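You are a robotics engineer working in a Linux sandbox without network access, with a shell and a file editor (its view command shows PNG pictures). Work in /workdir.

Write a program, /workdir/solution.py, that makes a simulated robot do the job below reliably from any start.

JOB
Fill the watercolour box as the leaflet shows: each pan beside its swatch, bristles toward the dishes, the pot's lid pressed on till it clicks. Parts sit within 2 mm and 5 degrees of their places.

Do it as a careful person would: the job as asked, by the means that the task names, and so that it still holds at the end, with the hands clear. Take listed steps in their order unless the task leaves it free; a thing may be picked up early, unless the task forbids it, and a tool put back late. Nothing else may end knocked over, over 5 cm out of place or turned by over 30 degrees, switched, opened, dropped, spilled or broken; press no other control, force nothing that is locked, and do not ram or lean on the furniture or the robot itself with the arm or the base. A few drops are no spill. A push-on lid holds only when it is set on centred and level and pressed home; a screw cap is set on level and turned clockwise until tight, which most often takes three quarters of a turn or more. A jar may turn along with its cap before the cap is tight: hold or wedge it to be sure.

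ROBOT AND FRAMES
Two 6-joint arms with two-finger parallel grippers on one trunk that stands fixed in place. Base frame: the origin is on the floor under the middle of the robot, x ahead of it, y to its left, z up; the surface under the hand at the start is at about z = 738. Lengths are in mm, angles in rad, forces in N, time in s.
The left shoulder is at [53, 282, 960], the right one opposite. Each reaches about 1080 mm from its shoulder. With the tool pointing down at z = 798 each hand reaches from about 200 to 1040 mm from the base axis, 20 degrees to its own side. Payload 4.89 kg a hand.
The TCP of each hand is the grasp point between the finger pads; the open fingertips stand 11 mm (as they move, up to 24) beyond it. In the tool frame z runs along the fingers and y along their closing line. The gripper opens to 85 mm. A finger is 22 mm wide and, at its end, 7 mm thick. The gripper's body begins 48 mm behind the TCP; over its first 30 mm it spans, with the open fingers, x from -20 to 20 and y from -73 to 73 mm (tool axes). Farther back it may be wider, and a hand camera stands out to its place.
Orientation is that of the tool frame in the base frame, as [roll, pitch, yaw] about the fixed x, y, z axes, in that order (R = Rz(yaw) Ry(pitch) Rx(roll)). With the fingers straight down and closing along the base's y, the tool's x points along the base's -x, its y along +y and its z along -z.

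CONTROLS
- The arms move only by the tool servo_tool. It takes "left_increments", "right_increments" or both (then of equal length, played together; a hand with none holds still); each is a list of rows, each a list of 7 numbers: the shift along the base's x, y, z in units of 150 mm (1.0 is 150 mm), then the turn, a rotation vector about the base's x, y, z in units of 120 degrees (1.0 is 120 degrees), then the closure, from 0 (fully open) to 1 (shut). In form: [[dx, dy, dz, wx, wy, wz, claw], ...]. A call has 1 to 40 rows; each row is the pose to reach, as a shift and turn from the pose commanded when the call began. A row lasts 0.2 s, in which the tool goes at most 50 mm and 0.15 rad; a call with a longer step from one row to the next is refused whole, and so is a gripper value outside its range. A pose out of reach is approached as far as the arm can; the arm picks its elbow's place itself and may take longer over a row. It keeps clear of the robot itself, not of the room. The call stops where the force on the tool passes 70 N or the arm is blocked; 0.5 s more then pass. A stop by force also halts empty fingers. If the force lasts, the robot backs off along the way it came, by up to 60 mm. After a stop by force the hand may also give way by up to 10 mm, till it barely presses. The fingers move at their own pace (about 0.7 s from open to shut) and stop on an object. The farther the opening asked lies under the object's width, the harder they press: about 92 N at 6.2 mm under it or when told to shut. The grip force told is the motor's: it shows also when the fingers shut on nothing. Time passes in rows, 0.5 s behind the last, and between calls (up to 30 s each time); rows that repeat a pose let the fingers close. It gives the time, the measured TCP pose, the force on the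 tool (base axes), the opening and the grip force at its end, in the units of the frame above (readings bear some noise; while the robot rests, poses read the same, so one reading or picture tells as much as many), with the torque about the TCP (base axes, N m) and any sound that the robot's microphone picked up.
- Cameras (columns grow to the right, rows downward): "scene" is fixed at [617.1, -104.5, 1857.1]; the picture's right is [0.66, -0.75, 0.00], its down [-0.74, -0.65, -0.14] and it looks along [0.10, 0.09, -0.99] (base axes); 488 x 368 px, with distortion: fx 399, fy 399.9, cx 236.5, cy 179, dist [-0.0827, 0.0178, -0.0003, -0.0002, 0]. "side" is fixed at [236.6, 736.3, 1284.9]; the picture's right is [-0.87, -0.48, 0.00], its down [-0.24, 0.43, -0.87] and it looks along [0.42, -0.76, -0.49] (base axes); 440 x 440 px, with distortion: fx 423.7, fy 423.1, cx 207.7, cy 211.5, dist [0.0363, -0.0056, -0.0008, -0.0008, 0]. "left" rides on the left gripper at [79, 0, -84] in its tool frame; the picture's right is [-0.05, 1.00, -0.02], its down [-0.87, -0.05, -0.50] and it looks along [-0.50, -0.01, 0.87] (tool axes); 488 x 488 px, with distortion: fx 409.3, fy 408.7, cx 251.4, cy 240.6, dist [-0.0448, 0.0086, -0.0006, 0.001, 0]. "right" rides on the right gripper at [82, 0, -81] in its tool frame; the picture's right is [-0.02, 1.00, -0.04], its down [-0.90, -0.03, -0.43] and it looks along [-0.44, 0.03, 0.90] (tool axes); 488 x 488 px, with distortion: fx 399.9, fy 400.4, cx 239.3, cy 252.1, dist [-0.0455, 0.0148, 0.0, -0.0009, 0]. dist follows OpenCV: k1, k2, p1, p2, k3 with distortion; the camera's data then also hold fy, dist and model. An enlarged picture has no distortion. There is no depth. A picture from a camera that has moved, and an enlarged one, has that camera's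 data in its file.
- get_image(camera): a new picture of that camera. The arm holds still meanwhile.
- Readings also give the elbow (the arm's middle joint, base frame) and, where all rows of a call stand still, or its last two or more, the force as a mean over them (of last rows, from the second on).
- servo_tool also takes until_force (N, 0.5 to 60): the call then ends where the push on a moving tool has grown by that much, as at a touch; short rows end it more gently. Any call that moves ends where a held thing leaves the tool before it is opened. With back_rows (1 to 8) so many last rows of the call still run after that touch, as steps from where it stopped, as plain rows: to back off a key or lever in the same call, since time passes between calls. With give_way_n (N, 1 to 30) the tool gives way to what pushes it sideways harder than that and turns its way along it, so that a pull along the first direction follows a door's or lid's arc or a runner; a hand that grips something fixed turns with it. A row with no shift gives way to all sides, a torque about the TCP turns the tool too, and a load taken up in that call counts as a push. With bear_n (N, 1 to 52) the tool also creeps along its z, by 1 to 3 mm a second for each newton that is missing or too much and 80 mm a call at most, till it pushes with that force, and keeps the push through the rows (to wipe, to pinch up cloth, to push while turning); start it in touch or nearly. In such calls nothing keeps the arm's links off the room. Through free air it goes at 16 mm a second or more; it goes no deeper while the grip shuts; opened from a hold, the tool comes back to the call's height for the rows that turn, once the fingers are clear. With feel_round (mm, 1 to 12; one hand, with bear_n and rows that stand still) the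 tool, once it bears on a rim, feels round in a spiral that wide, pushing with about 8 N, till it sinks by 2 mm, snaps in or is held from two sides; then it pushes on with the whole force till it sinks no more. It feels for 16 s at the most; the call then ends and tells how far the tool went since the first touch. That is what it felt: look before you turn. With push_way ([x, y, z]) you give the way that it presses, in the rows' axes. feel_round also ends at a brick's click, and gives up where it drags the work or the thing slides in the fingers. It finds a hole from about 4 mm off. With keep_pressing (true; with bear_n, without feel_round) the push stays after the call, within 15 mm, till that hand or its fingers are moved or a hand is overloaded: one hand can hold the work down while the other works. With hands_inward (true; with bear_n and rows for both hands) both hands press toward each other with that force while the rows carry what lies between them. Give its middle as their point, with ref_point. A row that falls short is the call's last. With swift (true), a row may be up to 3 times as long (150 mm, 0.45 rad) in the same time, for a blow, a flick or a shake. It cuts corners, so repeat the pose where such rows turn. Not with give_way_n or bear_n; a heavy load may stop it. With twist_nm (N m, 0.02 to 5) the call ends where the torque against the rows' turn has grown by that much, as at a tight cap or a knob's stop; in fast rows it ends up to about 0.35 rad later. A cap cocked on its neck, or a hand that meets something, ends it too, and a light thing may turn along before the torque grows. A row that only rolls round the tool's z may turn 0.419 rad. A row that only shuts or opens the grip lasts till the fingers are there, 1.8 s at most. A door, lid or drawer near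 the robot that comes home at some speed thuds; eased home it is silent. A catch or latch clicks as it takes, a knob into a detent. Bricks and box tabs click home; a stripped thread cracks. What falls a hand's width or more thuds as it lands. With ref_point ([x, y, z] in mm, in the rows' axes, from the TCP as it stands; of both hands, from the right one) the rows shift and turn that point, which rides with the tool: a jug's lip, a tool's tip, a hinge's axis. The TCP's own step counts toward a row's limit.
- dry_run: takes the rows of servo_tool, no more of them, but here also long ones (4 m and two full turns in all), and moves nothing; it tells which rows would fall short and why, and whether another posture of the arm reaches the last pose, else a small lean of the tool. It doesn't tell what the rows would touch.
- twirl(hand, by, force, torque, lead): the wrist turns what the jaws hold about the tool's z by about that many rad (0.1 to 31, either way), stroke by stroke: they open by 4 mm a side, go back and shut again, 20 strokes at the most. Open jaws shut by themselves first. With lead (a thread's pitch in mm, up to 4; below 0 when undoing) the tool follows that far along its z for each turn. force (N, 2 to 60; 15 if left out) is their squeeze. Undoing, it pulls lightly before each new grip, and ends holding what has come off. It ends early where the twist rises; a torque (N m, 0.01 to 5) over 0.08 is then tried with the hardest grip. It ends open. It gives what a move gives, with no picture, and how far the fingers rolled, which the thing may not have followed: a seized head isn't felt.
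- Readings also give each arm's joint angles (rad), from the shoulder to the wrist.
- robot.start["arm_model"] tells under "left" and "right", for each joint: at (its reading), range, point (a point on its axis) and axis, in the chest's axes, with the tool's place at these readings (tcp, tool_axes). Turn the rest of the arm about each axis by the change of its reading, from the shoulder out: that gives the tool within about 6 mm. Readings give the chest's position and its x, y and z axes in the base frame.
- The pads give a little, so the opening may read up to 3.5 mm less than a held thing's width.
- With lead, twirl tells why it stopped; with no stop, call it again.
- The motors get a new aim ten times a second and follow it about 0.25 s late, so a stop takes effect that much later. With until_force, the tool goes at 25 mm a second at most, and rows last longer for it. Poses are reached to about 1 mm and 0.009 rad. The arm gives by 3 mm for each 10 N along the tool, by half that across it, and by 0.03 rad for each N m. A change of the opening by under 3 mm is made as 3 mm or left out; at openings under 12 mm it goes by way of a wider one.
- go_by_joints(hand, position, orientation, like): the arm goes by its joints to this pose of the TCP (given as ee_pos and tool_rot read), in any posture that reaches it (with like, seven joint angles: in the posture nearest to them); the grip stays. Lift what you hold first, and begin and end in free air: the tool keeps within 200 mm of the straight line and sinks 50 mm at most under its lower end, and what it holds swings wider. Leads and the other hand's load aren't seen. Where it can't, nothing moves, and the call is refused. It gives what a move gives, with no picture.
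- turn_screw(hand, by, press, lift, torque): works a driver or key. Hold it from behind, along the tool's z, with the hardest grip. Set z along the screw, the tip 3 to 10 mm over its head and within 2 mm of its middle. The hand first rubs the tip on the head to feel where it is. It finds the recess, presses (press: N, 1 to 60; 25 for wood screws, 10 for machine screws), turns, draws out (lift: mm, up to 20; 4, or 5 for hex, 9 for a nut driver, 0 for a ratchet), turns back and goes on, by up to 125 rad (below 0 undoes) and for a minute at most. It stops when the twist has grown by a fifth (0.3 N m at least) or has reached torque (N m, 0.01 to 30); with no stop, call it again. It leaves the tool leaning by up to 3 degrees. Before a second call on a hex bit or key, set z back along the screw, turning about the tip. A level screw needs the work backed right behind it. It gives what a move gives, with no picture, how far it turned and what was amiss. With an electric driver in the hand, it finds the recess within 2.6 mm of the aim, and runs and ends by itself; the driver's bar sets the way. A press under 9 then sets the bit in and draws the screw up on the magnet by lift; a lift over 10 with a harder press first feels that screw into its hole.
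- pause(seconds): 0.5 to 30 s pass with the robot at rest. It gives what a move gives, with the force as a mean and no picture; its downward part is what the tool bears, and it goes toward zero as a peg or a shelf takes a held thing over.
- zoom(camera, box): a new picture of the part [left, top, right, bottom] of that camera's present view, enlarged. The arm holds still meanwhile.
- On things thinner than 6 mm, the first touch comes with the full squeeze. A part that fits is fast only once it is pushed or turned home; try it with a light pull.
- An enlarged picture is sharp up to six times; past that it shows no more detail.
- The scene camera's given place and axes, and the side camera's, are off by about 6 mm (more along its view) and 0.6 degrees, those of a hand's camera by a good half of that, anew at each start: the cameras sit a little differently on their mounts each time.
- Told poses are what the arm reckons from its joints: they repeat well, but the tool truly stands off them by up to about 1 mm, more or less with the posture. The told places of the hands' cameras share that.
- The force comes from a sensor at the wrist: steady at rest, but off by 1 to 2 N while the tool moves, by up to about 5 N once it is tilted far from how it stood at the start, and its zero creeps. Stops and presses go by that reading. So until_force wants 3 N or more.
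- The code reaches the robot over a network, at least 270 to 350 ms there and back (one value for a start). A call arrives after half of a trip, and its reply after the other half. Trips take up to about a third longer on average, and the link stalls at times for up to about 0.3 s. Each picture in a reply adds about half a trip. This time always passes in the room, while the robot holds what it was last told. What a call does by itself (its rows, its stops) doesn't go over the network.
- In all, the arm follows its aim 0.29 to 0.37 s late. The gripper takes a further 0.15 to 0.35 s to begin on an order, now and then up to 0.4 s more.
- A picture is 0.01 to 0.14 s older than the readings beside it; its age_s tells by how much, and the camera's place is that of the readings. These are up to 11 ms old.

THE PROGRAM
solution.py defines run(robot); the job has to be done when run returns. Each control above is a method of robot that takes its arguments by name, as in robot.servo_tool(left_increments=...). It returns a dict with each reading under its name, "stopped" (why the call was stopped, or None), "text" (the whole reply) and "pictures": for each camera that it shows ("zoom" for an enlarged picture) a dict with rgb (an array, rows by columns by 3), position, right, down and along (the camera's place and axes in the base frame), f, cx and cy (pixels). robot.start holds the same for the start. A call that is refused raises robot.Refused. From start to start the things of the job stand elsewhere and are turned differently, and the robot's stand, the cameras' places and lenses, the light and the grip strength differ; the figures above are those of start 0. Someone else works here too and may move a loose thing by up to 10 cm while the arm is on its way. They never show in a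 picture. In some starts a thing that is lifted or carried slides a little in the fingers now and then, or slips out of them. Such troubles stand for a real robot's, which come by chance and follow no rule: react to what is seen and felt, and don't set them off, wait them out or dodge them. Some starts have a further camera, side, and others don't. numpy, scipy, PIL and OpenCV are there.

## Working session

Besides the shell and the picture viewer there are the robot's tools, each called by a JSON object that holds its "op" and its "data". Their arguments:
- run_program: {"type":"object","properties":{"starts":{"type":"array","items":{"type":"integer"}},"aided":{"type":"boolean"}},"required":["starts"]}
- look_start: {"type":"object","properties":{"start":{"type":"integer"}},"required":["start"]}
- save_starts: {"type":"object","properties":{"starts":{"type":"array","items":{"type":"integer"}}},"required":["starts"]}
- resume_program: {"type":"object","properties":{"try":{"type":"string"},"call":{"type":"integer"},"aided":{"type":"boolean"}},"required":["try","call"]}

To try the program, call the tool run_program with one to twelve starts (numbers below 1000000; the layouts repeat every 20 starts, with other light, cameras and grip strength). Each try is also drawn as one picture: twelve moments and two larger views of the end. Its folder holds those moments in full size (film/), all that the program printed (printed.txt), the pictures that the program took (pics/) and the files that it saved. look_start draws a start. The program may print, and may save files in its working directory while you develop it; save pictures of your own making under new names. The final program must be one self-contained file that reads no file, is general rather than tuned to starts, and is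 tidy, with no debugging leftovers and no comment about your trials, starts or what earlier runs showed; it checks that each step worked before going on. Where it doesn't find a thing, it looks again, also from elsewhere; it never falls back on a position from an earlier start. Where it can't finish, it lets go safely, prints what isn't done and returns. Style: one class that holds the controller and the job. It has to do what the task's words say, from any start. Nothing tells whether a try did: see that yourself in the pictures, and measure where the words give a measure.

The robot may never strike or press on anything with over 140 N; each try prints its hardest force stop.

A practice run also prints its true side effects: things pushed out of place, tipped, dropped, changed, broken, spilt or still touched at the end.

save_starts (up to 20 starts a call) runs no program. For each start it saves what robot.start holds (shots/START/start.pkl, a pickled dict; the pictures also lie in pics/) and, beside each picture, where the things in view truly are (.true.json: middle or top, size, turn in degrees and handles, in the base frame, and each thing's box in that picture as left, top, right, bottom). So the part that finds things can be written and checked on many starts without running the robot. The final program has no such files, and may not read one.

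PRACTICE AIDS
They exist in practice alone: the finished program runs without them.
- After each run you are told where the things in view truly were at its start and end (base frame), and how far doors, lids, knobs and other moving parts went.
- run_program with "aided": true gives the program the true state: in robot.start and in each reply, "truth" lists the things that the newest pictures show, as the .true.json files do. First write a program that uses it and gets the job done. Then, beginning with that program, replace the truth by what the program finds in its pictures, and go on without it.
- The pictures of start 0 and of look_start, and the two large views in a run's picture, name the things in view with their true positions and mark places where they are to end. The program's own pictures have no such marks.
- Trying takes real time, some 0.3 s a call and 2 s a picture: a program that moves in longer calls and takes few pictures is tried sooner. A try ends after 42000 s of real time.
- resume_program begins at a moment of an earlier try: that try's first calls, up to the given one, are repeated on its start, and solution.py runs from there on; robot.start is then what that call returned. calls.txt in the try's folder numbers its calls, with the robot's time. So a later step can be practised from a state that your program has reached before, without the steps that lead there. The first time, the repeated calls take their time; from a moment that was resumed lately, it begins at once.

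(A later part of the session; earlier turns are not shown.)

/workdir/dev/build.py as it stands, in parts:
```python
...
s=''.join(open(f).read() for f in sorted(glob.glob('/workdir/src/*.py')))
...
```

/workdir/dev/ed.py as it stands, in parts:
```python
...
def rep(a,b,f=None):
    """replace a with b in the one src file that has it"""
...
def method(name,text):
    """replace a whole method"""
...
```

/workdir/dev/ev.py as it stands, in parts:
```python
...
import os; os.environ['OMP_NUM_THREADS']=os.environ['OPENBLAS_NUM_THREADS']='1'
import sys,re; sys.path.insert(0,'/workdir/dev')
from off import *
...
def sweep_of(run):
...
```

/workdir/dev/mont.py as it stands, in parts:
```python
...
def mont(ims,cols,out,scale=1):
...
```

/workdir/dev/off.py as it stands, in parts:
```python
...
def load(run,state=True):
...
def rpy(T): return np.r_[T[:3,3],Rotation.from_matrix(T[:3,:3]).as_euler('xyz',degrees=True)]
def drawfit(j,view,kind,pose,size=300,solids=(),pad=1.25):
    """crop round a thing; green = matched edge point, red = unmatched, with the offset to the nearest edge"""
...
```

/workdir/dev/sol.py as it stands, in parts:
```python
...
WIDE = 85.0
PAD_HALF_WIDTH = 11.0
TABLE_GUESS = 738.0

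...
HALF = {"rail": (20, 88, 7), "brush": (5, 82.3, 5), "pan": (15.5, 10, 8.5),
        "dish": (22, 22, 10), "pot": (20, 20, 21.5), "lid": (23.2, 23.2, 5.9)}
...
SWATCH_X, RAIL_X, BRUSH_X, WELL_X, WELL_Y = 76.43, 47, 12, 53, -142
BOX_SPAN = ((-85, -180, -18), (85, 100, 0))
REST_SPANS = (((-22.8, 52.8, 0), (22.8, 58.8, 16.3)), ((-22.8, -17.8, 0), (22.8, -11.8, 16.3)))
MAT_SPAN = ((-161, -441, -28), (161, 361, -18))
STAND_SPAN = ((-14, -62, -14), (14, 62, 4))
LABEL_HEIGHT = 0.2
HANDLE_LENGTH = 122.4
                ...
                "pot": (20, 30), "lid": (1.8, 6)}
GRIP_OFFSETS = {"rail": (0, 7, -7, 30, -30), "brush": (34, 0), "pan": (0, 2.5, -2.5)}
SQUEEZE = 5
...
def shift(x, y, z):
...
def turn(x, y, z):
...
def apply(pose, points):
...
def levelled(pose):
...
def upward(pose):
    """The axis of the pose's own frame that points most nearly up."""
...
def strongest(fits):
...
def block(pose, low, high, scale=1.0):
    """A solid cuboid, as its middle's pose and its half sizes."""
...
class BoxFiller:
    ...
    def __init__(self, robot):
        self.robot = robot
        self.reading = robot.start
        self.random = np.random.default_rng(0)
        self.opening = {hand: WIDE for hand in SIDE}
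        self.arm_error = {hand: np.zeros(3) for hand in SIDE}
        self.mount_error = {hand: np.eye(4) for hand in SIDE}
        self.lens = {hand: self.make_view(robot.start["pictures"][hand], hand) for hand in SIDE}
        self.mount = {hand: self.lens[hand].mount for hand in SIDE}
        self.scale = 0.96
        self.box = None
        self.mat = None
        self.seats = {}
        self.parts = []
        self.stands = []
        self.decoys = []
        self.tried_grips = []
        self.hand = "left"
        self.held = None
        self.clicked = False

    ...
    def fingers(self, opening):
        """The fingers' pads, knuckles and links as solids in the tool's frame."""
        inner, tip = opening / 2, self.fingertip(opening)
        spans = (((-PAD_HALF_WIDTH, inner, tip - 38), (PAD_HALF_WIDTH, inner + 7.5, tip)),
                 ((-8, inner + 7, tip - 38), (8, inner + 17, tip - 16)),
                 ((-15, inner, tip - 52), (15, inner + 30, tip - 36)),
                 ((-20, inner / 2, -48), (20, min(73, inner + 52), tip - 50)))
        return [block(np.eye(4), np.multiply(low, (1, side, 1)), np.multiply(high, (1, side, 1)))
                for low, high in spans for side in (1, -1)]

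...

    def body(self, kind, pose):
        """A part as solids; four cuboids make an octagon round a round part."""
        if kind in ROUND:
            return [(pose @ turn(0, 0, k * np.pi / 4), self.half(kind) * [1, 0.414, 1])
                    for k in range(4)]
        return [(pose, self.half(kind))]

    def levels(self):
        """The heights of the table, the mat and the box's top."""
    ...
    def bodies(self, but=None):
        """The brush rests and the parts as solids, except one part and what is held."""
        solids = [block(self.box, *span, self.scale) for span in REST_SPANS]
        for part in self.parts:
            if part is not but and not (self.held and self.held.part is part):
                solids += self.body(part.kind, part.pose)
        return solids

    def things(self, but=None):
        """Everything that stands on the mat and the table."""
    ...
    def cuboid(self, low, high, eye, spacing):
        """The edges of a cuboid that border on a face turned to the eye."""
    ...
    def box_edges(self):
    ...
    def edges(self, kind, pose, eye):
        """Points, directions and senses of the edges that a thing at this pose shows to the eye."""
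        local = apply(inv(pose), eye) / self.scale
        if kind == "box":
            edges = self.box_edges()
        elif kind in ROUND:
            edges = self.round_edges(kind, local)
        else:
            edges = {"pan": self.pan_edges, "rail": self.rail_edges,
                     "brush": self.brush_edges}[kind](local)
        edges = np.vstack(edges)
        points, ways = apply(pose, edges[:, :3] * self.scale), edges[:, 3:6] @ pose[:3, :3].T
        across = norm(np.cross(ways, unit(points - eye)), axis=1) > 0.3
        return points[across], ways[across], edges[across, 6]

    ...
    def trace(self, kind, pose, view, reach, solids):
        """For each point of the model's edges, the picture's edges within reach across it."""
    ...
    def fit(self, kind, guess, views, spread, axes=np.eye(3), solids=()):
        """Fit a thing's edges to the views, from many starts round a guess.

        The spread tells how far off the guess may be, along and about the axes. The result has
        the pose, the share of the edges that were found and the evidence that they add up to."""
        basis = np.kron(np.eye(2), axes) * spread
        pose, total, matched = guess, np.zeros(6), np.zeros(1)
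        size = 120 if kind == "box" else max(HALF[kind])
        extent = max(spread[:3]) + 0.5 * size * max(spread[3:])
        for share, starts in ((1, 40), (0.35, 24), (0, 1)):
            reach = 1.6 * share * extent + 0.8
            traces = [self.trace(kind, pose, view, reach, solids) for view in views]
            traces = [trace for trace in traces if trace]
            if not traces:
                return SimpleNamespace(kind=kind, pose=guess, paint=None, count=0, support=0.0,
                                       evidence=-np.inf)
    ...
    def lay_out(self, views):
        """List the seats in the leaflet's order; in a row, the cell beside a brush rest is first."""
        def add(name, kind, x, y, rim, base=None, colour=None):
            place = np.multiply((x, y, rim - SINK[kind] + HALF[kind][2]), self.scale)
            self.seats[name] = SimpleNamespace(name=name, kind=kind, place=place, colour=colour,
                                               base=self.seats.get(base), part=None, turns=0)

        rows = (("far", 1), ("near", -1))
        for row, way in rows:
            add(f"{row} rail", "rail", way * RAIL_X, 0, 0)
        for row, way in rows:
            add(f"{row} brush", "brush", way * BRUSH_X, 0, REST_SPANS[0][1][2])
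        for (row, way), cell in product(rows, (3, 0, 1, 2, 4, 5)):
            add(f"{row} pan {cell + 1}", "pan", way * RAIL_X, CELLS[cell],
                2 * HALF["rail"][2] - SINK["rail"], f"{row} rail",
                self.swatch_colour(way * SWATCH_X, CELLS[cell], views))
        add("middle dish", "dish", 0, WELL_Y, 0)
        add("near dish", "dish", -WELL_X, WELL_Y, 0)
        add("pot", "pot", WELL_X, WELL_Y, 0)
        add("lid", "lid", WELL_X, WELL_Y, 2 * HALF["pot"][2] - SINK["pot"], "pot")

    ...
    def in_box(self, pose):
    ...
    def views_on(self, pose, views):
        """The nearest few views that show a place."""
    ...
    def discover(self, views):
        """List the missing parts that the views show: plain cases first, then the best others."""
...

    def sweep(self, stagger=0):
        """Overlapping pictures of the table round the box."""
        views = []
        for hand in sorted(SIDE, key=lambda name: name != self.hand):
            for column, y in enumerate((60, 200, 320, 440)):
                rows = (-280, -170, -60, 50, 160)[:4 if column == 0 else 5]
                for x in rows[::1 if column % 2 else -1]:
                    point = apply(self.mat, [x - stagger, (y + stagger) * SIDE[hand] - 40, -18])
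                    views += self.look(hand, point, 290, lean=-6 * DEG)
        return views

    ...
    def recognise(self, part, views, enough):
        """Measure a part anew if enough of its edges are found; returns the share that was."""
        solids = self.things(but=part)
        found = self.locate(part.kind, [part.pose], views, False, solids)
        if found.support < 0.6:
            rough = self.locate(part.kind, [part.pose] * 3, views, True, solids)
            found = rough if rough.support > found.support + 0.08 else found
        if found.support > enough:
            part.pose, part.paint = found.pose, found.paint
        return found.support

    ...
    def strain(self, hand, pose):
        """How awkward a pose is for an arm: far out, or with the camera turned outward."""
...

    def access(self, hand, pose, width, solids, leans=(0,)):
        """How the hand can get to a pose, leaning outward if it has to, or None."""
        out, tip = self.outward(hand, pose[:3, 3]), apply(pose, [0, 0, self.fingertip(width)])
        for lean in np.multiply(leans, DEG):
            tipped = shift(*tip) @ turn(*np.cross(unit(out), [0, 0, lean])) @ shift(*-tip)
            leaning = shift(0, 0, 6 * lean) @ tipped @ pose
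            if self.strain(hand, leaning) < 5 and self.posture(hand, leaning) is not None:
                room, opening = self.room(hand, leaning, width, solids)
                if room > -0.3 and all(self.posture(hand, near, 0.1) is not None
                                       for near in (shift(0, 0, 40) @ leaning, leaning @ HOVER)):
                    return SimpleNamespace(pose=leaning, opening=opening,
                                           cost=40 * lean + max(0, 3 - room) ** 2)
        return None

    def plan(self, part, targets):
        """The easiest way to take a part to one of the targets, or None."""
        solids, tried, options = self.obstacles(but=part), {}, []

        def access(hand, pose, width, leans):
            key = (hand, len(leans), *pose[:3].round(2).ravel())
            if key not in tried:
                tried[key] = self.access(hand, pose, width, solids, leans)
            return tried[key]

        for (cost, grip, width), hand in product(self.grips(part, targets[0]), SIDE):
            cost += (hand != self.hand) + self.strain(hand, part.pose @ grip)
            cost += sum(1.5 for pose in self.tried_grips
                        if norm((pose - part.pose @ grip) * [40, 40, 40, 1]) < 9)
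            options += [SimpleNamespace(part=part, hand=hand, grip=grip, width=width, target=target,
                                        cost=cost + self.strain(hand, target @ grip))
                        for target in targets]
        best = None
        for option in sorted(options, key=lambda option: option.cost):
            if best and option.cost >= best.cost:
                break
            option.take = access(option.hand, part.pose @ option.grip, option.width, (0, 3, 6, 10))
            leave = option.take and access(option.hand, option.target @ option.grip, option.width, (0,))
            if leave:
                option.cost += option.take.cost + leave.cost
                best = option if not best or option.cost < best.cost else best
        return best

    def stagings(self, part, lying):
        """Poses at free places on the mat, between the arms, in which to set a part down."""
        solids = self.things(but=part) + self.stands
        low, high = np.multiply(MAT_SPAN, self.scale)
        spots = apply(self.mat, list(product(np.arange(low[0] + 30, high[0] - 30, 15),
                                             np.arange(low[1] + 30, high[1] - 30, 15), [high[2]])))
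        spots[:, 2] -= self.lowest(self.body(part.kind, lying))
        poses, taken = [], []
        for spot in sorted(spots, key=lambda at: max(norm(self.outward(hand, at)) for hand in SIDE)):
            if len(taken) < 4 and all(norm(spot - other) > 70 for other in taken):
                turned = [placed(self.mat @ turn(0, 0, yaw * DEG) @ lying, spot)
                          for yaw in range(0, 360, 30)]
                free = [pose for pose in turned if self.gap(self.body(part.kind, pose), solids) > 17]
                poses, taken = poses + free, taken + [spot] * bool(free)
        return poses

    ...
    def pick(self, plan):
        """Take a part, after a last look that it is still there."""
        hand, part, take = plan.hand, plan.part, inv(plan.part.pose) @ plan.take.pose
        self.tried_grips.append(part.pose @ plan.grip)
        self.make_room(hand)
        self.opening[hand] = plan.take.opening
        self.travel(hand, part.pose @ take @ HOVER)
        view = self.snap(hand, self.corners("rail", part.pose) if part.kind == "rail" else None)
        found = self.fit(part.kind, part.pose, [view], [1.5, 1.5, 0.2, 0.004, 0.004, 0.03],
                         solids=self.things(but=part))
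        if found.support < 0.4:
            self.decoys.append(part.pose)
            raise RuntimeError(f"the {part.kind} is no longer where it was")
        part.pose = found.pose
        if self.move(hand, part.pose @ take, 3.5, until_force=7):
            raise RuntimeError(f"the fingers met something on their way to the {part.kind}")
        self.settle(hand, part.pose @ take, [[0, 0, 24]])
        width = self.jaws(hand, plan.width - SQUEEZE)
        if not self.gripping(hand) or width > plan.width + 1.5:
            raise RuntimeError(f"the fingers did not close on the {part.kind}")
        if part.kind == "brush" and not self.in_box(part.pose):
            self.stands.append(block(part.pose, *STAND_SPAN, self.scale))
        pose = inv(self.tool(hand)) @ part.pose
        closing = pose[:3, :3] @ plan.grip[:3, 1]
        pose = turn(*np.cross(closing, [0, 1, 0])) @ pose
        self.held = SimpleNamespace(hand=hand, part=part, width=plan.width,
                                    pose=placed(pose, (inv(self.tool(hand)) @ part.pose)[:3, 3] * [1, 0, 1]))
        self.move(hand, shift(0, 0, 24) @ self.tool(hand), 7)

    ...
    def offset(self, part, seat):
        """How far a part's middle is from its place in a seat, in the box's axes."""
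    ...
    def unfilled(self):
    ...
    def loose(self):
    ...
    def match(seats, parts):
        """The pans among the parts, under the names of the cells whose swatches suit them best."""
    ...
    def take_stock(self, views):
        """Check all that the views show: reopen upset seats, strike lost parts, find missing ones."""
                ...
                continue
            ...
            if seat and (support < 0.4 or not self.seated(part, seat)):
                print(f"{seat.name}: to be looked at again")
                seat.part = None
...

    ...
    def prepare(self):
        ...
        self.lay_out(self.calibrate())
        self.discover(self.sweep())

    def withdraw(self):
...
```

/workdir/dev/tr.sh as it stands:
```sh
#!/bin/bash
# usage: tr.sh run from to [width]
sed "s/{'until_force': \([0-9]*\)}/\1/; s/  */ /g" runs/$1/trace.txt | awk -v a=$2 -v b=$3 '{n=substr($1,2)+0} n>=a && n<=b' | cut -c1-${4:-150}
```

```bash
cd /workdir && cp -r src /tmp/src_016 && cat > /tmp/e.py <<'E'
import sys; sys.path.insert(0,'/workdir/dev')
from ed import *
rep('''REST_SPANS = (((-22.8, 52.8, 0), (22.8, 58.8, 16.3)), ((-22.8, -17.8, 0), (22.8, -11.8, 16.3)))
''','''# The brushes lie in two notched bars: at first on a stand on the mat, in the end in the box.
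REST_HEIGHT = 16.3
REST_SPANS = [((x - half, y - 3, low), (x + half, y + 3, high)) for y in (55.8, -14.8)
              for x, half, low, high in ((0, 22.8, 0, 9), (0, 6.7, 9, REST_HEIGHT),
                                         (20, 2.8, 9, REST_HEIGHT), (-20, 2.8, 9, REST_HEIGHT))]
''')
rep("STAND_SPAN = ((-14, -62, -14), (14, 62, 4))\n","")
rep("REST_SPANS[0][1][2]","REST_HEIGHT")
rep("self.stands = []","self.stand = []")
rep("self.things(but=part) + self.stands","self.things(but=part)")
rep('''        if part.kind == "brush" and not self.in_box(part.pose):
            self.stands.append(block(part.pose, *STAND_SPAN, self.scale))
''','')
rep("solids = [block(self.box, *span, self.scale) for span in REST_SPANS]","solids = [block(self.box, *span, self.scale) for span in REST_SPANS] + self.stand")
rep('''            edges = self.box_edges()
''','''            edges = self.box_edges()
        elif kind == "stand":
            edges = [edge for span in REST_SPANS for edge in self.cuboid(*span, local, 2.5)]
''')
rep('size = 120 if kind == "box" else max(HALF[kind])','size = max(HALF.get(kind, [120]))')
rep("((-8, inner + 7, tip - 38), (8, inner + 17, tip - 16)),","((-8, inner + 7, tip - 38), (8, inner + 12, tip - 6.6)),\n                 ((-8, inner + 7, tip - 38), (8, inner + 14.5, tip - 9)),")
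rep('"brush": (34, 0),','"brush": (34, 0, 17, 50, 62, -17),')
rep('''    def sweep(self''','''    def find_stand(self, views):
        """Look for the stand under the brushes, so that the fingers can keep clear of it."""
        fits = []
        for part in self.parts:
            for x, yaw in product((BRUSH_X, -BRUSH_X), (0, np.pi)) if part.kind == "brush" else ():
                guess = levelled(part.pose) @ shift(x * self.scale, 0, 0) @ turn(0, 0, yaw)
                guess[2, 3] = self.levels()[1]
                fits.append(self.fit("stand", guess, self.views_on(guess, views),
                                     [3, 6, 0.5, 0, 0, 0.05], solids=self.things()))
        self.dbg=fits
        if fits and strongest(fits).support > 0.35:
            self.stand = [block(strongest(fits).pose, *span, self.scale) for span in REST_SPANS]

    def sweep(self''')
E
python /tmp/e.py; cat > /tmp/a.py <<'E'
import sys; sys.path.insert(0,'/workdir/dev')
from ev import *
ims=[]
for run in '014_start11 014_start15 012_start5 012_start10 016_start1 016_start14 016_start16 016_start2 016_start3 016_start34 016_start4 016_start9'.split():
    j,V=sweep_of(run); st=j.states; j.parts=st[min(k for k in st if k>0)]['parts']; j.stand=[]
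    j.find_stand(V); b=strongest(j.dbg)
    print(run,' '.join('%.2f'%f.support for f in j.dbg),rpy(inv(j.mat)@b.pose))
    v=j.views_on(b.pose,V)[0]; ims.append(drawfit(j,v,'stand',b.pose,330,j.things()[:-0 or None][:2]+[s for p in j.parts for s in j.body(p.kind,p.pose)]))
mont(ims,4,'v/a.png')
E
python /tmp/a.py
```

```text
014_start11 0.09 0.11 0.09 0.33 0.08 0.32 0.09 0.14 [-40.78 242.82 -18.18   0.     0.     0.02]
014_start15 0.10 0.16 0.14 0.38 0.13 0.38 0.14 0.19 [-38.97 242.52 -19.34   0.     0.     0.09]
012_start5 0.10 0.13 0.12 0.21 0.14 0.36 0.11 0.09 [-40.35 242.28 -18.39   0.     0.     0.55]
012_start10 0.11 0.17 0.12 0.41 0.11 0.41 0.09 0.25 [-40.14 243.58 -18.53   0.     0.    -0.49]
016_start1 0.14 0.31 0.11 0.14 0.08 0.12 0.15 0.31 [-36.58 237.55 -17.04   0.     0.     0.28]
016_start14 0.09 0.15 0.11 0.35 0.11 0.35 0.10 0.19 [-36.28 229.23 -17.18   0.     0.    -0.04]
016_start16 0.11 0.38 0.08 0.20 0.38 0.11 0.13 0.09 [-36.6  229.97 -17.77   0.     0.    -0.06]
016_start2 0.11 0.13 0.10 0.47 0.10 0.48 0.10 0.11 [-39.59 243.34 -19.52   0.     0.    -0.16]
016_start3 0.11 0.15 0.13 0.42 0.14 0.42 0.12 0.24 [-38.08 241.08 -18.04   0.     0.     0.14]
016_start34 0.09 0.12 0.11 0.40 0.12 0.41 0.11 0.18 [-38.09 229.13 -17.68   0.     0.    -0.39]
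016_start4 0.10 0.15 0.13 0.41 0.11 0.41 0.13 0.22 [-38.62 243.63 -18.67   0.     0.     0.09]
016_start9 0.12 0.16 0.12 0.41 0.12 0.41 0.18 0.25 [-38.98 238.22 -17.22   0.     0.     0.19]
```

View /workdir/v/a.png

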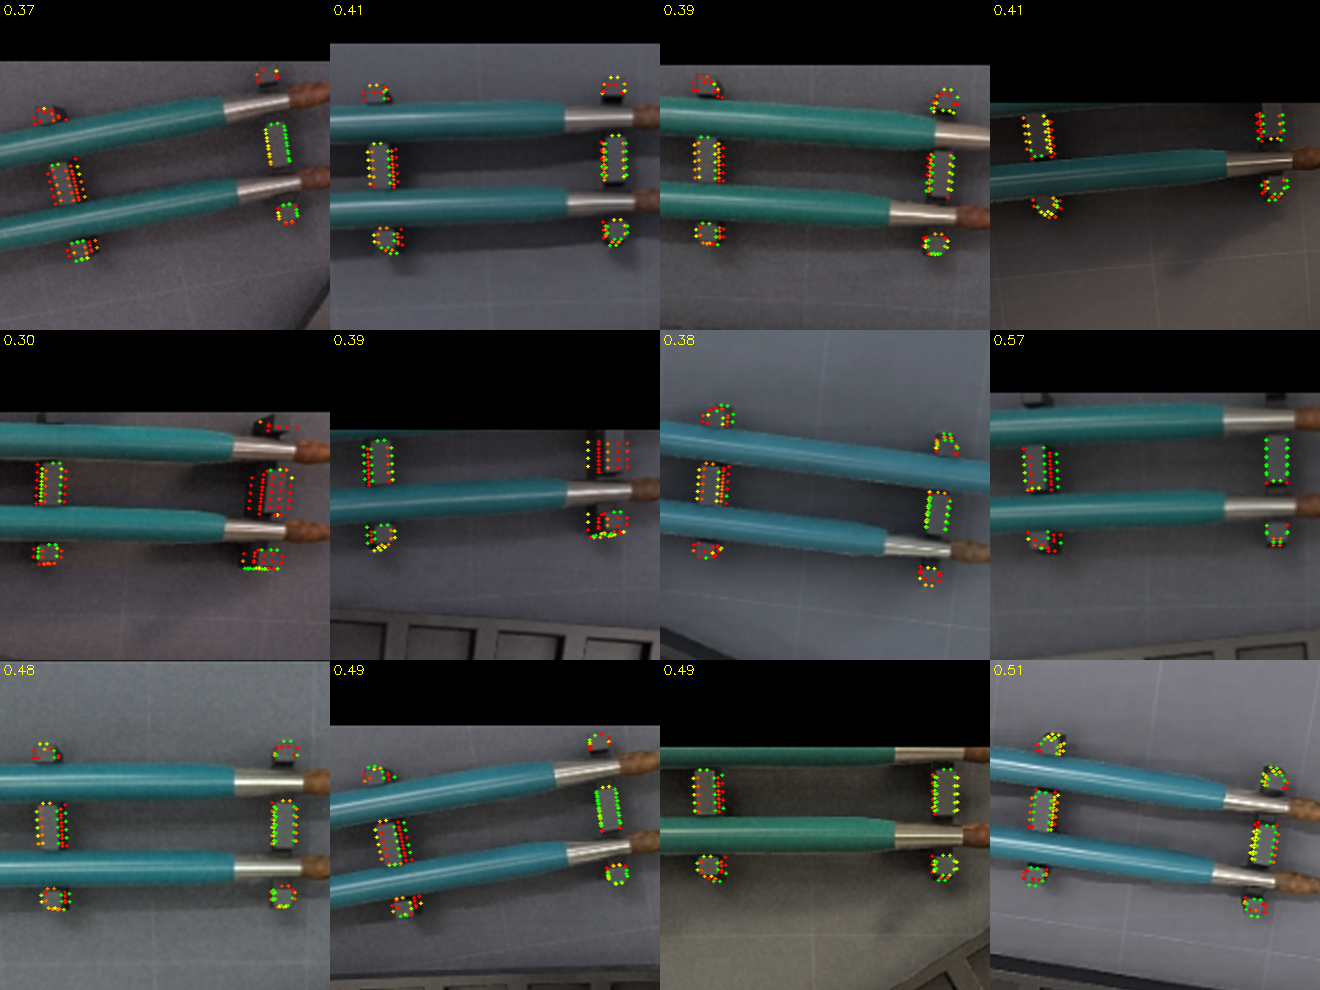

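```bash
cd /workdir && cat > /tmp/e.py <<'E'
import sys; sys.path.insert(0,'/workdir/dev')
from ed import *
rep("        self.dbg=fits\n","")
rep("strongest(fits).support > 0.35","strongest(fits).support > 0.25")
rep('''        self.discover(self.sweep())
''','''        views = self.sweep()
        self.discover(views)
        self.find_stand(views)
''')
rep('''            cost += (hand != self.hand) + self.strain(hand, part.pose @ grip)
            cost += sum(1.5 for pose in self.tried_grips
                        if norm((pose - part.pose @ grip) * [40, 40, 40, 1]) < 9)
''','''            take = part.pose @ grip
            cost += (hand != self.hand) + self.strain(hand, take) + self.staleness(take)
''')
rep('''    def access(self, hand, pose, width, solids, leans=(0,)):''','''    def staleness(self, pose):
        """How often a grip has been tried at this spot; the very same pose counts for more."""
        steps = [inv(tried) @ pose for tried in self.tried_grips if norm(tried[:3, 3] - pose[:3, 3]) < 30]
        return sum(3 + 1.5 * (step[0, 0] > 0.99) for step in steps
                   if abs(step[1, 1]) > 0.95 and norm(apply(step, TIP) - TIP) < 10)

    def access(self, hand, pose, width, solids, leans=(0,)):''')
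rep("part.pose @ take, [[0, 0, 24]])","part.pose @ take, [TIP])")
rep("PAD_HALF_WIDTH = 11.0\n","TIP = (0, 0, 24)\nPAD_HALF_WIDTH = 11.0\n")
method('body','''
    def body(self, kind, pose):
        """A part as solids; four cuboids make an octagon round a brush or a round part."""
        if kind in ("rail", "pan"):
            return [(pose, self.half(kind))]
        axis, slim = ((0, 1, 0), (1, 1, 0.414)) if kind == "brush" else ((0, 0, 1), (1, 0.414, 1))
        return [(pose @ turn(*np.multiply(axis, k * np.pi / 4)), self.half(kind) * slim) for k in range(4)]
''')
E
python /tmp/e.py; for r in 1 2 3 4 9 14 16 34; do grep -B1 "looked at again" runs/016_start$r/trace.txt | grep -v '^--' | sed 's/  */ /g; s/t=[0-9]* //; s/PRINT //; s/: to be looked at again/ !/' | cut -c1-70 | awk -v r=$r '/!/ {print r, $0, "<-", (p ~ /False/ ? substr(p,index(p,"[")) : "support")} {p=$0}'; done
```

```text
2 #435 far pan 2 ! <- [ -0. 1.1 -2.2 -0.6 -2.1 -179. ]
2 #637 far pan 4 ! <- [ 0.9 0.7 -2.6 1. -0.6 -179.1]
2 #637 far pan 6 ! <- [ 0.7 1.1 -2.6 -0.2 -1.4 -179.6]
2 #811 far pan 6 ! <- [ 0.4 1.1 -2.3 -0.2 -1.7 -179.9]
2 #883 far pan 6 ! <- [ 0.7 1.1 -2.7 -0.4 -0.1 -179.9]
2 #883 far pan 3 ! <- [ 0.3 1.5 -2.8 0.9 -2.1 -179.1]
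2 #883 far pan 2 ! <- [ 0.3 1.8 -2.7 0.8 0.3 -180. ]
2 #883 near pan 5 ! <- support
2 #1075 far brush ! <- [ 0. 0.8 -0.3 4.5 -0. 0.1]
2 #1113 far pan 6 ! <- [ 0.5 -0.5 -2.5 1.6 -1.2 179.8]
2 #1113 near pan 5 ! <- [ -0.7 -1. -2.1 1.9 -1.4 -179.9]
2 #1113 far brush ! <- [ 0.7 1.3 -0.6 0.7 -0. 0.3]
2 #1113 far pan 5 ! <- [ 0.4 -0.4 -2.2 2. -1.3 179.9]
2 #1208 near pan 6 ! <- [ -0.7 0.2 -0.6 -4.6 0.1 179.8]
2 #1224 near pan 6 ! <- [ -0.7 0.1 -0.4 -4.5 -0.2 179.7]
2 #1240 near pan 5 ! <- [ -0.6 0. -0.6 -5.9 0.2 -179.8]
2 #1240 near pan 6 ! <- [ -0.8 0.2 -0.6 -4.7 -0.4 179.7]
4 #1297 near brush ! <- [0. 0.4 1.7 6.3 0. 1. ]
9 #876 far brush ! <- [-0.4 1.3 0.9 -0.3 0. -0.9]
14 #309 far brush ! <- [ 0.6 1.2 0. -0.6 -0. -0.1]
14 #628 far brush ! <- [-0.6 0.2 1.1 1.2 -0. -0.5]
14 #777 far pan 4 ! <- [ -1. -0.1 1.2 -3.3 -2.6 -178.9]
14 #1029 far pan 4 ! <- [ -0.2 0.1 0.3 -3.7 -1.6 -179.2]
14 #1058 far brush ! <- [-0.9 -0.1 1.9 1. -0. 0.2]
14 #1203 near pan 6 ! <- support
14 #1203 far pan 5 ! <- [ -0.2 -0. 0.1 -3.4 -2.9 -178.9]
14 #1203 far pan 4 ! <- [ -0.2 0.3 -0. -4.1 -2.5 -179.1]
14 #1274 far pan 3 ! <- [ -0.4 -0. -0.6 -3.5 -2.3 -179. ]
14 #1290 far pan 6 ! <- [ 0.4 -0.5 -0.7 2.9 -2.9 179.8]
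14 #1306 near pan 1 ! <- [ 0.2 -0.6 -1.4 4.4 -0.6 -179.9]
16 #794 far pan 4 ! <- [ 0.4 -0.1 -2.2 0.5 2.6 0.6]
16 #794 far pan 3 ! <- [ 0.8 -0.1 -2.3 -0.2 2.8 1.2]
```

```bash
cd /workdir && cat > dev/stat.py <<'E'
"""offsets of parts measured by inspect in their seats"""
import sys,re,glob,numpy as np
np.set_printoptions(suppress=True,precision=2,linewidth=150)
D={}
for f in [g for a in sys.argv[1:] for g in sorted(glob.glob(f'/workdir/runs/{a}*/trace.txt'))]:
    L=open(f).read().split('\n'); seat=None
    for i,l in enumerate(L):
        if '== advance' in l: seat=l.split('advance ')[1].split(' cpu')[0]; fresh=False
        if ' inspect True' in l: fresh=True
        if seat and f' {seat} [' in l and ' seated ' in l and fresh:
            fresh=False; v=np.array(l.split('[')[1].rstrip(']').split(),float); v[5]=(v[5]+90)%180-90
            k=[k for k in ('rail','brush','pan','dish','pot','lid') if k in seat][0]
            if np.abs(v[:3]).max()<5:
                D.setdefault(k,[]).append(v)
                if 'False' in l: print(f.split('/')[3],l.split()[0],seat,v)
for k,v in D.items(): v=np.array(v); print(k,len(v),'mean',v.mean(0),'sd',v.std(0),'max',np.abs(v).max(0)[:5])
E
python dev/stat.py 014 016; dev/tr.sh 016_start2 883 935 130 | grep -v "seated\| fit track\|move\|settle" | head -30
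```

```text
014_start3 #164 near rail [ 0.4 -2.4  4.3 -0.1 -0.5  6.3]
016_start16 #346 far brush [ 0.  -1.5  0.2 -0.1 -0.   0.2]
016_start16 #538 far pan 5 [ 0.3 -1.   3.5 56.3  0.4 -0.5]
016_start4 #1081 middle dish [ -0.9   1.9   3.7   0.  -11.3 -67.8]
016_start4 #1320 near brush [0.2 1.3 0.1 0.1 0.  0.8]
016_start9 #364 far pan 1 [  0.5  -0.1   3.6 -56.1  -0.1   0.4]
016_start9 #882 far brush [-0.2  1.6  0.3  0.1  0.  -0.8]
rail 29 mean [ 0.14 -0.45 -0.2  -0.03  0.02  0.15] sd [0.33 0.44 0.87 0.12 0.28 1.17] max [0.7 2.4 4.3 0.3 1.1]
brush 33 mean [ 0.15  0.11  0.18  0.02 -0.02 -0.03] sd [0.31 0.67 0.3  0.17 0.08 0.33] max [0.8 1.6 1.2 0.6 0.3]
pan 128 mean [ 0.09 -0.05 -0.07 -0.09  0.02  0.11] sd [0.45 0.51 0.6  7.05 0.43 0.26] max [ 1.1  1.   3.6 56.3  1.4]
dish 13 mean [ -0.08   0.2    0.32  -0.02  -1.25 -19.13] sd [ 0.36  0.64  1.03  0.06  2.91 44.04] max [ 0.9  1.9  3.7  0.2 11.3]
pot 6 mean [-0.23 -0.17 -0.72  0.02 -0.28 -8.82] sd [ 0.33  0.34  0.29  0.04  0.12 53.29] max [0.7 0.8 1.3 0.1 0.5]
lid 10 mean [ 0.08  0.09 -0.61 -0.02 -0.62  7.67] sd [ 0.38  0.47  0.63  0.04  0.65 16.88] max [0.7 0.8 1.6 0.1 1.8]
#883 t=1781 PRINT far pan 6: to be looked at again
#883 t=1781 PRINT far pan 3: to be looked at again
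#883 t=1781 PRINT far pan 2: to be looked at again
#883 t=1781 PRINT near pan 5: to be looked at again
#883 t=1781 discover [('pot', 611, 27, 799, 0, -34, 9, 0.82)] missing {}
#883 t=1781 == advance far pan 2 cpu 202
#887 t=1807 inspect True pot [611.7 26.5 801.3 -0. -35.4 8.5] None
#887 t=1807 pick left pot cost 0.1 w 39.5 open 48.5 [599.5 24.6 818.6 153.3 24.2 137.7] -> [ 497.4 -162. 789.8 -180. 0. 132.7]
#891 t=1817 jaws left 34.5 -> 39.2 19.1 F [2.0, 0.1, -1.9]
#897 t=1829 jaws left 48.5 -> 48.4 0.0 F [0.8, -0.7, 0.0]
#898 t=1831 == advance far pan 2 cpu 203
#902 t=1838 inspect True pan [585.3 32. 774.7 -0.2 0. 178. ] [0.23 0.34 0.77]
#902 t=1838 pick left pan cost 0.6 w 30.6 open 39.6 [585.3 31.9 798.8 180. -0.2 88. ] -> [503.4 -12.1 779.8 180. 0. 147.7]
#908 t=1851 jaws left 25.6 -> 30.8 21.8 F [0.5, -0.5, -0.1]
#914 t=1862 jaws left 39.6 -> 40.0 0.0 F [0.5, -1.0, -0.6]
#915 t=1865 == advance far pan 2 cpu 204
#919 t=1871 inspect True pan [678.4 1.1 775.2 -0.3 -0.2 178.2] [0.23 0.23 0.23]
#919 t=1871 == advance far pan 2 cpu 205
#923 t=1878 inspect True pan [681. 84.7 775.3 0.1 -0.9 178.3] [0.5 0.3 0.69]
#923 t=1878 pick left pan cost 0.7 w 30.6 open 36.6 [ 681.4 84.7 799.4 -179.1 0.1 88.3] -> [505.8 47.9 779.8 180. 0. 147.7]
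#927 t=1888 jaws left 25.6 -> 30.8 22.2 F [0.8, -0.8, 0.4]
#933 t=1900 jaws left 39.6 -> 40.0 0.0 F [0.7, -0.5, 0.1]
#934 t=1902 == advance far pan 2 cpu 206
```

```bash
cd /workdir && dev/tr.sh 016_start2 898 923 130 | grep "seated" | head -24; cat > /tmp/a.py <<'E'
import sys; sys.path.insert(0,'/workdir/dev')
from off import *
j,log=load('016_start2'); st=j.states
for c in [k for k in st if 855<k<=898]:
    j.__dict__.update(st[c]); print(c)
    for p in j.parts:
        if p.kind=='pan': print('  ',rpy(inv(j.box)@p.pose)[:3].round(),p.paint,[ (s.name,s.colour) for s in j.seats.values() if s.kind=='pan' and norm(j.offset(p,s))<6])
    if c!=898: print('...')
E
python /tmp/a.py | tail -27
```

```text
#898 t=1831 seated False far pan 3 [ -93. -54.1 -0.9 -0.8 0.5 -179.8]
#898 t=1831 seated False far pan 6 [ 0.7 1.1 -2.7 -0.4 -0.1 -179.9]
#898 t=1831 seated False near pan 5 [ 93. 56.8 -2.8 0.9 -2.1 -179.1]
#902 t=1838 seated False far pan 3 [-93.3 -54.5 -0.2 -0.2 0. 179.9]
#902 t=1838 seated False far pan 6 [ 0.7 1.1 -2.7 -0.4 -0.1 -179.9]
#902 t=1838 seated False near pan 5 [ 93. 56.8 -2.8 0.9 -2.1 -179.1]
#915 t=1865 seated False far pan 6 [ 0.7 1.1 -2.7 -0.4 -0.1 -179.9]
#915 t=1865 seated False near pan 5 [ 93. 56.8 -2.8 0.9 -2.1 -179.1]
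#919 t=1871 seated True far pan 6 [ -0. 0.9 0.3 -0.3 -0.2 -179.9]
#919 t=1871 seated False near pan 5 [ 93. 56.8 -2.8 0.9 -2.1 -179.1]
#919 t=1871 seated True far pan 6 [ -0. 0.9 0.3 -0.3 -0.2 -179.9]
#919 t=1871 seated False near pan 5 [ 93. 56.8 -2.8 0.9 -2.1 -179.1]
#923 t=1878 seated True far pan 6 [ -0. 0.9 0.3 -0.3 -0.2 -179.9]
#923 t=1878 seated False near pan 5 [ 92.5 56.2 0.4 0.1 -0.9 -179.8]
883
   [-45.  70.   9.] [1.02 0.98 0.29] [('near pan 1', array([1.  , 0.89, 0.27], dtype=float32))]
   [ 47. -13.   8.] [0.53 0.35 0.27] [('far pan 4', array([0.48, 0.29, 0.2 ], dtype=float32))]
   [-46.  42.   9.] [1.   0.64 0.28] [('near pan 2', array([1.  , 0.57, 0.26], dtype=float32))]
   [-46. -13.   9.] [0.97 0.6  0.75] [('near pan 4', array([1.  , 0.52, 0.77], dtype=float32))]
   [ 47. -68.   7.] [0.27 0.26 0.27] [('far pan 6', array([0.2 , 0.2 , 0.21], dtype=float32))]
   [47. 70.  9.] [0.31 0.71 0.39] [('far pan 1', array([0.21, 0.65, 0.29], dtype=float32))]
   [47. 15.  7.] [0.56 0.34 0.72] [('far pan 3', array([0.21, 0.33, 0.81], dtype=float32))]
   [-47. -68.   8.] [0.96 0.78 0.65] [('near pan 6', array([0.96, 0.77, 0.63], dtype=float32))]
   [47. 43.  7.] [0.25 0.74 0.77] [('far pan 2', array([0.19, 0.68, 0.74], dtype=float32))]
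   [ 47. -40.   7.] [0.65 0.65 0.67] [('far pan 5', array([0.6 , 0.6 , 0.64], dtype=float32))]
   [-46.  15.  10.] [0.84 0.29 0.26] [('near pan 3', array([0.89, 0.26, 0.28], dtype=float32))]
   [-47. -40.   9.] [0.32 0.41 0.78] [('near pan 5', array([0.51, 0.31, 0.71], dtype=float32))]
...
898
   [-45.  70.   9.] [1.02 0.98 0.29] [('near pan 1', array([1.  , 0.89, 0.27], dtype=float32))]
   [ 47. -13.   8.] [0.53 0.35 0.27] [('far pan 4', array([0.48, 0.29, 0.2 ], dtype=float32))]
   [-46.  42.   9.] [1.   0.64 0.28] [('near pan 2', array([1.  , 0.57, 0.26], dtype=float32))]
   [-46. -13.   9.] [0.97 0.6  0.75] [('near pan 4', array([1.  , 0.52, 0.77], dtype=float32))]
   [ 47. -68.   7.] [0.27 0.26 0.27] [('far pan 6', array([0.2 , 0.2 , 0.21], dtype=float32))]
   [47. 70.  9.] [0.31 0.71 0.39] [('far pan 1', array([0.21, 0.65, 0.29], dtype=float32))]
   [47. 15.  7.] [0.56 0.34 0.72] [('far pan 3', array([0.21, 0.33, 0.81], dtype=float32))]
   [-47. -68.   8.] [0.96 0.78 0.65] [('near pan 6', array([0.96, 0.77, 0.63], dtype=float32))]
   [47. 43.  7.] [0.25 0.74 0.77] [('far pan 2', array([0.19, 0.68, 0.74], dtype=float32))]
   [ 47. -40.   7.] [0.65 0.65 0.67] [('far pan 5', array([0.6 , 0.6 , 0.64], dtype=float32))]
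   [-46.  15.  10.] [0.84 0.29 0.26] [('near pan 3', array([0.89, 0.26, 0.28], dtype=float32))]
   [-47. -40.   9.] [0.32 0.41 0.78] [('near pan 5', array([0.51, 0.31, 0.71], dtype=float32))]
```

```bash
cd /workdir && grep -n "advance far pan 3" runs/016_start2/trace.txt | head -8; python dev/sm.py 016_start2 430 520; dev/tr.sh 016_start2 440 500 150 | grep "inspect True\|discover\|DROP\|strike"
```

```text
312:#414 t=836 == advance far pan 3 cpu 121
385:#459 t=942 == advance far pan 3 cpu 142
402:#477 t=982 == advance far pan 3 cpu 143
1010:#938 t=1908 == advance far pan 3 cpu 206
1047:#969 t=1961 == advance far pan 3 cpu 207
016_start2 fp5#481:iiiPDsiP
#443 t=912 inspect True pan [685.3 85.4 783.6 -93.1 -33.1 90.1] [0.67 0.65 0.65]
#459 t=942 inspect True pan [681.8 112.2 774.7 -0.4 -0.2 178.4] [0.25 0.68 0.73]
#463 t=950 inspect True pan [ 480. -201.2 755.1 -0.1 0.2 73.7] [0.5 0.33 0.65]
#481 t=989 inspect True pan [681. 84.5 775. -0. 0.2 178.3] [0.5 0.32 0.64]
#485 t=996 inspect True pan [ 592.1 -215.5 755.1 -0.5 0. 76.7] [0.6 0.63 0.63]
#489 t=1002 inspect True pan [504.3 -11.5 757.2 89.2 -0.5 28.5] None
#493 t=1009 inspect True pan [ 591.9 -215.4 755.5 -0.5 0.2 76.8] [0.58 0.59 0.6 ]
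#498 DROP far pan 5
#500 t=1028 strike pan [675.8 18.4 809. 0.5 -0. 174.2]
```

```bash
cd /workdir && cat > /tmp/a.py <<'E'
import sys; sys.path.insert(0,'/workdir/dev')
from off import *
j,log=load('016_start2'); st=j.states
for c in (459,):
    j.__dict__.update(st[c]); m=j.match(j.unfilled(),j.loose())
    for n,p in m.items(): print(n,j.seats[n].colour,p.paint,rpy(p.pose).round())
for c in sorted(k for k in st if k>0):
    j.__dict__.update(st[c]); print(c,[None if p.paint is None else p.paint for p in j.parts if p.kind=='pan' and upward(p.pose)[2]<=0],end='; ') if c<700 and c>400 else 0
E
python /tmp/a.py | sed 's/, dtype=float32//g; s/array//g'; grep -n "near pan 5" runs/016_start2/trace.txt | head -5
```

```text
far pan 3 [0.21 0.33 0.81] [0.53 0.33 0.68] [ 480. -201.  754.    1.    0.   74.]
far pan 5 [0.6  0.6  0.64] [0.65 0.66 0.67] [ 593. -215.  753.   -1.    1.   77.]
far pan 6 [0.2  0.2  0.21] [0.28 0.28 0.27] [ 576. -156.  754.    1.   -1.   82.]
near pan 4 [1.   0.52 0.77] [1.   0.58 0.77] [ 591. -291.  753.    0.    0.   29.]
near pan 1 [1.   0.89 0.27] [1.05 0.96 0.2 ] [ 672. -219.  753.   -2.    1.  148.]
near pan 2 [1.   0.57 0.26] [1.01 0.62 0.21] [ 659. -267.  753.    0.   -1.   22.]
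near pan 3 [0.89 0.26 0.28] [0.84 0.25 0.24] [ 483. -273.  753.    0.    1.   69.]
near pan 5 [0.51 0.31 0.71] [0.67 0.65 0.65] [504. -12. 757. -90.  -0.  28.]
near pan 6 [0.96 0.77 0.63] [0.9  0.74 0.6 ] [ 437. -320.  746.  -89.   -0.   63.]
410 [([0.9 , 0.74, 0.6 ])]; 414 [([0.9 , 0.74, 0.6 ])]; 435 [([0.9 , 0.74, 0.6 ]), ([0.6 , 0.59, 0.59])]; 455 [([0.9 , 0.74, 0.6 ]), ([0.67, 0.65, 0.65])]; 459 [([0.9 , 0.74, 0.6 ]), ([0.67, 0.65, 0.65])]; 477 [([0.9 , 0.74, 0.6 ]), ([0.67, 0.65, 0.65])]; 481 [([0.9 , 0.74, 0.6 ]), ([0.67, 0.65, 0.65])]; 485 [([0.9 , 0.74, 0.6 ]), ([0.67, 0.65, 0.65])]; 489 [([0.9 , 0.74, 0.6 ]), None]; 510 [([0.9 , 0.74, 0.6 ]), None]; 528 [([0.9 , 0.74, 0.6 ]), None]; 532 [([0.9 , 0.74, 0.6 ]), None]; 548 [([0.9 , 0.74, 0.6 ]), None]; 552 [([0.9 , 0.74, 0.6 ]), None]; 570 [([0.9 , 0.74, 0.6 ]), None]; 574 [([0.9 , 0.74, 0.6 ]), None]; 591 [([0.9 , 0.74, 0.6 ]), None]; 595 [([0.9 , 0.74, 0.6 ]), None]; 611 [([0.9 , 0.74, 0.6 ]), None]; 615 [([0.9 , 0.74, 0.6 ]), None]; 637 [([0.9 , 0.74, 0.6 ]), ([0.32, 0.36, 0.65])]; 641 [([0.9 , 0.74, 0.6 ]), ([0.32, 0.36, 0.65])]; 656 [([0.9 , 0.74, 0.6 ]), ([0.32, 0.36, 0.65])]; 660 [([0.9 , 0.74, 0.6 ]), ([0.32, 0.36, 0.65])]; 664 [([0.9 , 0.74, 0.6 ]), ([0.32, 0.36, 0.65])]; 679 [([0.9 , 0.74, 0.6 ]), ([0.32, 0.36, 0.65])]; 683 [([0.9 , 0.74, 0.6 ]), ([0.32, 0.36, 0.65])]; 337:#435 t=878  seated False near pan 5 [ 97.   57.5   7.1 -91.7 -32.5  90.9]
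366:#443 t=912  seated False near pan 5 [ 96.5  57.3   8.7 -93.1 -33.1  92. ]
669:#683 t=1392 == advance near pan 5 cpu 164
679:#692 DROP near pan 5
681:#693 t=1415 PRINT near pan 5: the pan slipped out of the fingers
```

```bash
cd /workdir; python - <<'E'
import json,glob,collections
c=collections.Counter()
for f in glob.glob('shots/*/pics/*.true.json'):
    d=json.load(open(f))
    for t in d['things']: c[t['name']]+=1
print(c, d.keys(), d['things'][0])
E
cat > /tmp/a.py <<'E'
import sys; sys.path.insert(0,'/workdir/dev')
from ev import *
for run in '014_start11 014_start15 012_start5 012_start10 016_start1 016_start14 016_start16 016_start2 016_start3 016_start34 016_start4 016_start9'.split():
    j,log=load(run); st=j.states; j.__dict__.update(st[min(k for k in st if k>0)])
    print(run,round(j.scale,3),[rpy(inv(j.mat)@p.pose)[[0,1,2,5]]/[j.scale,j.scale,j.scale,1] for p in j.parts if p.kind=='brush'])
E
python /tmp/a.py | sed 's/array//g'
```

```text
Counter({'pan rail': 320, 'paint dish': 320, 'blue paint pan': 160, 'red paint pan': 160, 'black paint pan': 160, 'beige paint pan': 160, 'yellow paint pan': 160, 'teal paint pan': 160, 'pink paint pan': 160, 'brown paint pan': 160, 'green paint pan': 160, 'grey paint pan': 160, 'orange paint pan': 160, 'purple paint pan': 160}) dict_keys(['time_s', 'things']) {'name': 'pan rail', 'centre': [870.0, 221.0, 754.0], 'size': [165.0, 37.0, 13.0], 'yaw': 89.0, 'tilt': 0, 'foot_top_z': [747.0, 760.0], 'box': [202, 349, 331, 387]}
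014_start11 0.997 [([ -53.97,  243.57,   -3.36, -179.81]), ([ -29.93,  244.34,   -3.8 , -179.98])]
014_start15 0.984 [([ -52.42,  246.82,   -5.97, -179.89]), ([ -28.41,  246.38,   -6.87, -179.9 ])]
012_start5 0.99 [([-52.57, 257.37,  -5.05, 179.99]), ([-29.56, 245.04,  -4.91, 179.99])]
012_start10 0.994 [([ -51.3 ,  245.53,   -4.88, -179.97]), ([ -27.28,  245.6 ,   -5.04, -179.94])]
016_start1 0.966 [([-26.58, 245.73,  -5.26, 179.73]), ([-50.68, 245.68,  -5.07, 179.94])]
016_start14 0.937 [([ -51.21,  245.16,   -4.42, -179.97]), ([ -27.54,  245.23,   -4.06, -179.97])]
016_start16 0.936 [([-27.57, 246.05,  -4.73, 179.81]), ([-51.76, 245.64,  -4.03,  -0.24])]
016_start2 0.987 [([ -51.09,  246.71,   -5.98, -179.96]), ([-26.93, 247.05,  -5.4 , 179.92])]
016_start3 0.985 [([-51.5 , 245.76,  -4.69, 179.99]), ([-27.53, 245.85,  -4.66, 179.96])]
016_start34 0.933 [([ -53.03,  245.86,   -5.37, -179.96]), ([ -28.94,  245.93,   -5.06, -179.97])]
016_start4 0.994 [([ -51.95,  245.66,   -4.69, -179.97]), ([-28.  , 245.61,  -4.76, 179.92])]
016_start9 0.978 [([ -52.72,  244.43,   -4.03, -179.95]), ([ -28.75,  244.5 ,   -4.14, -179.93])]
```

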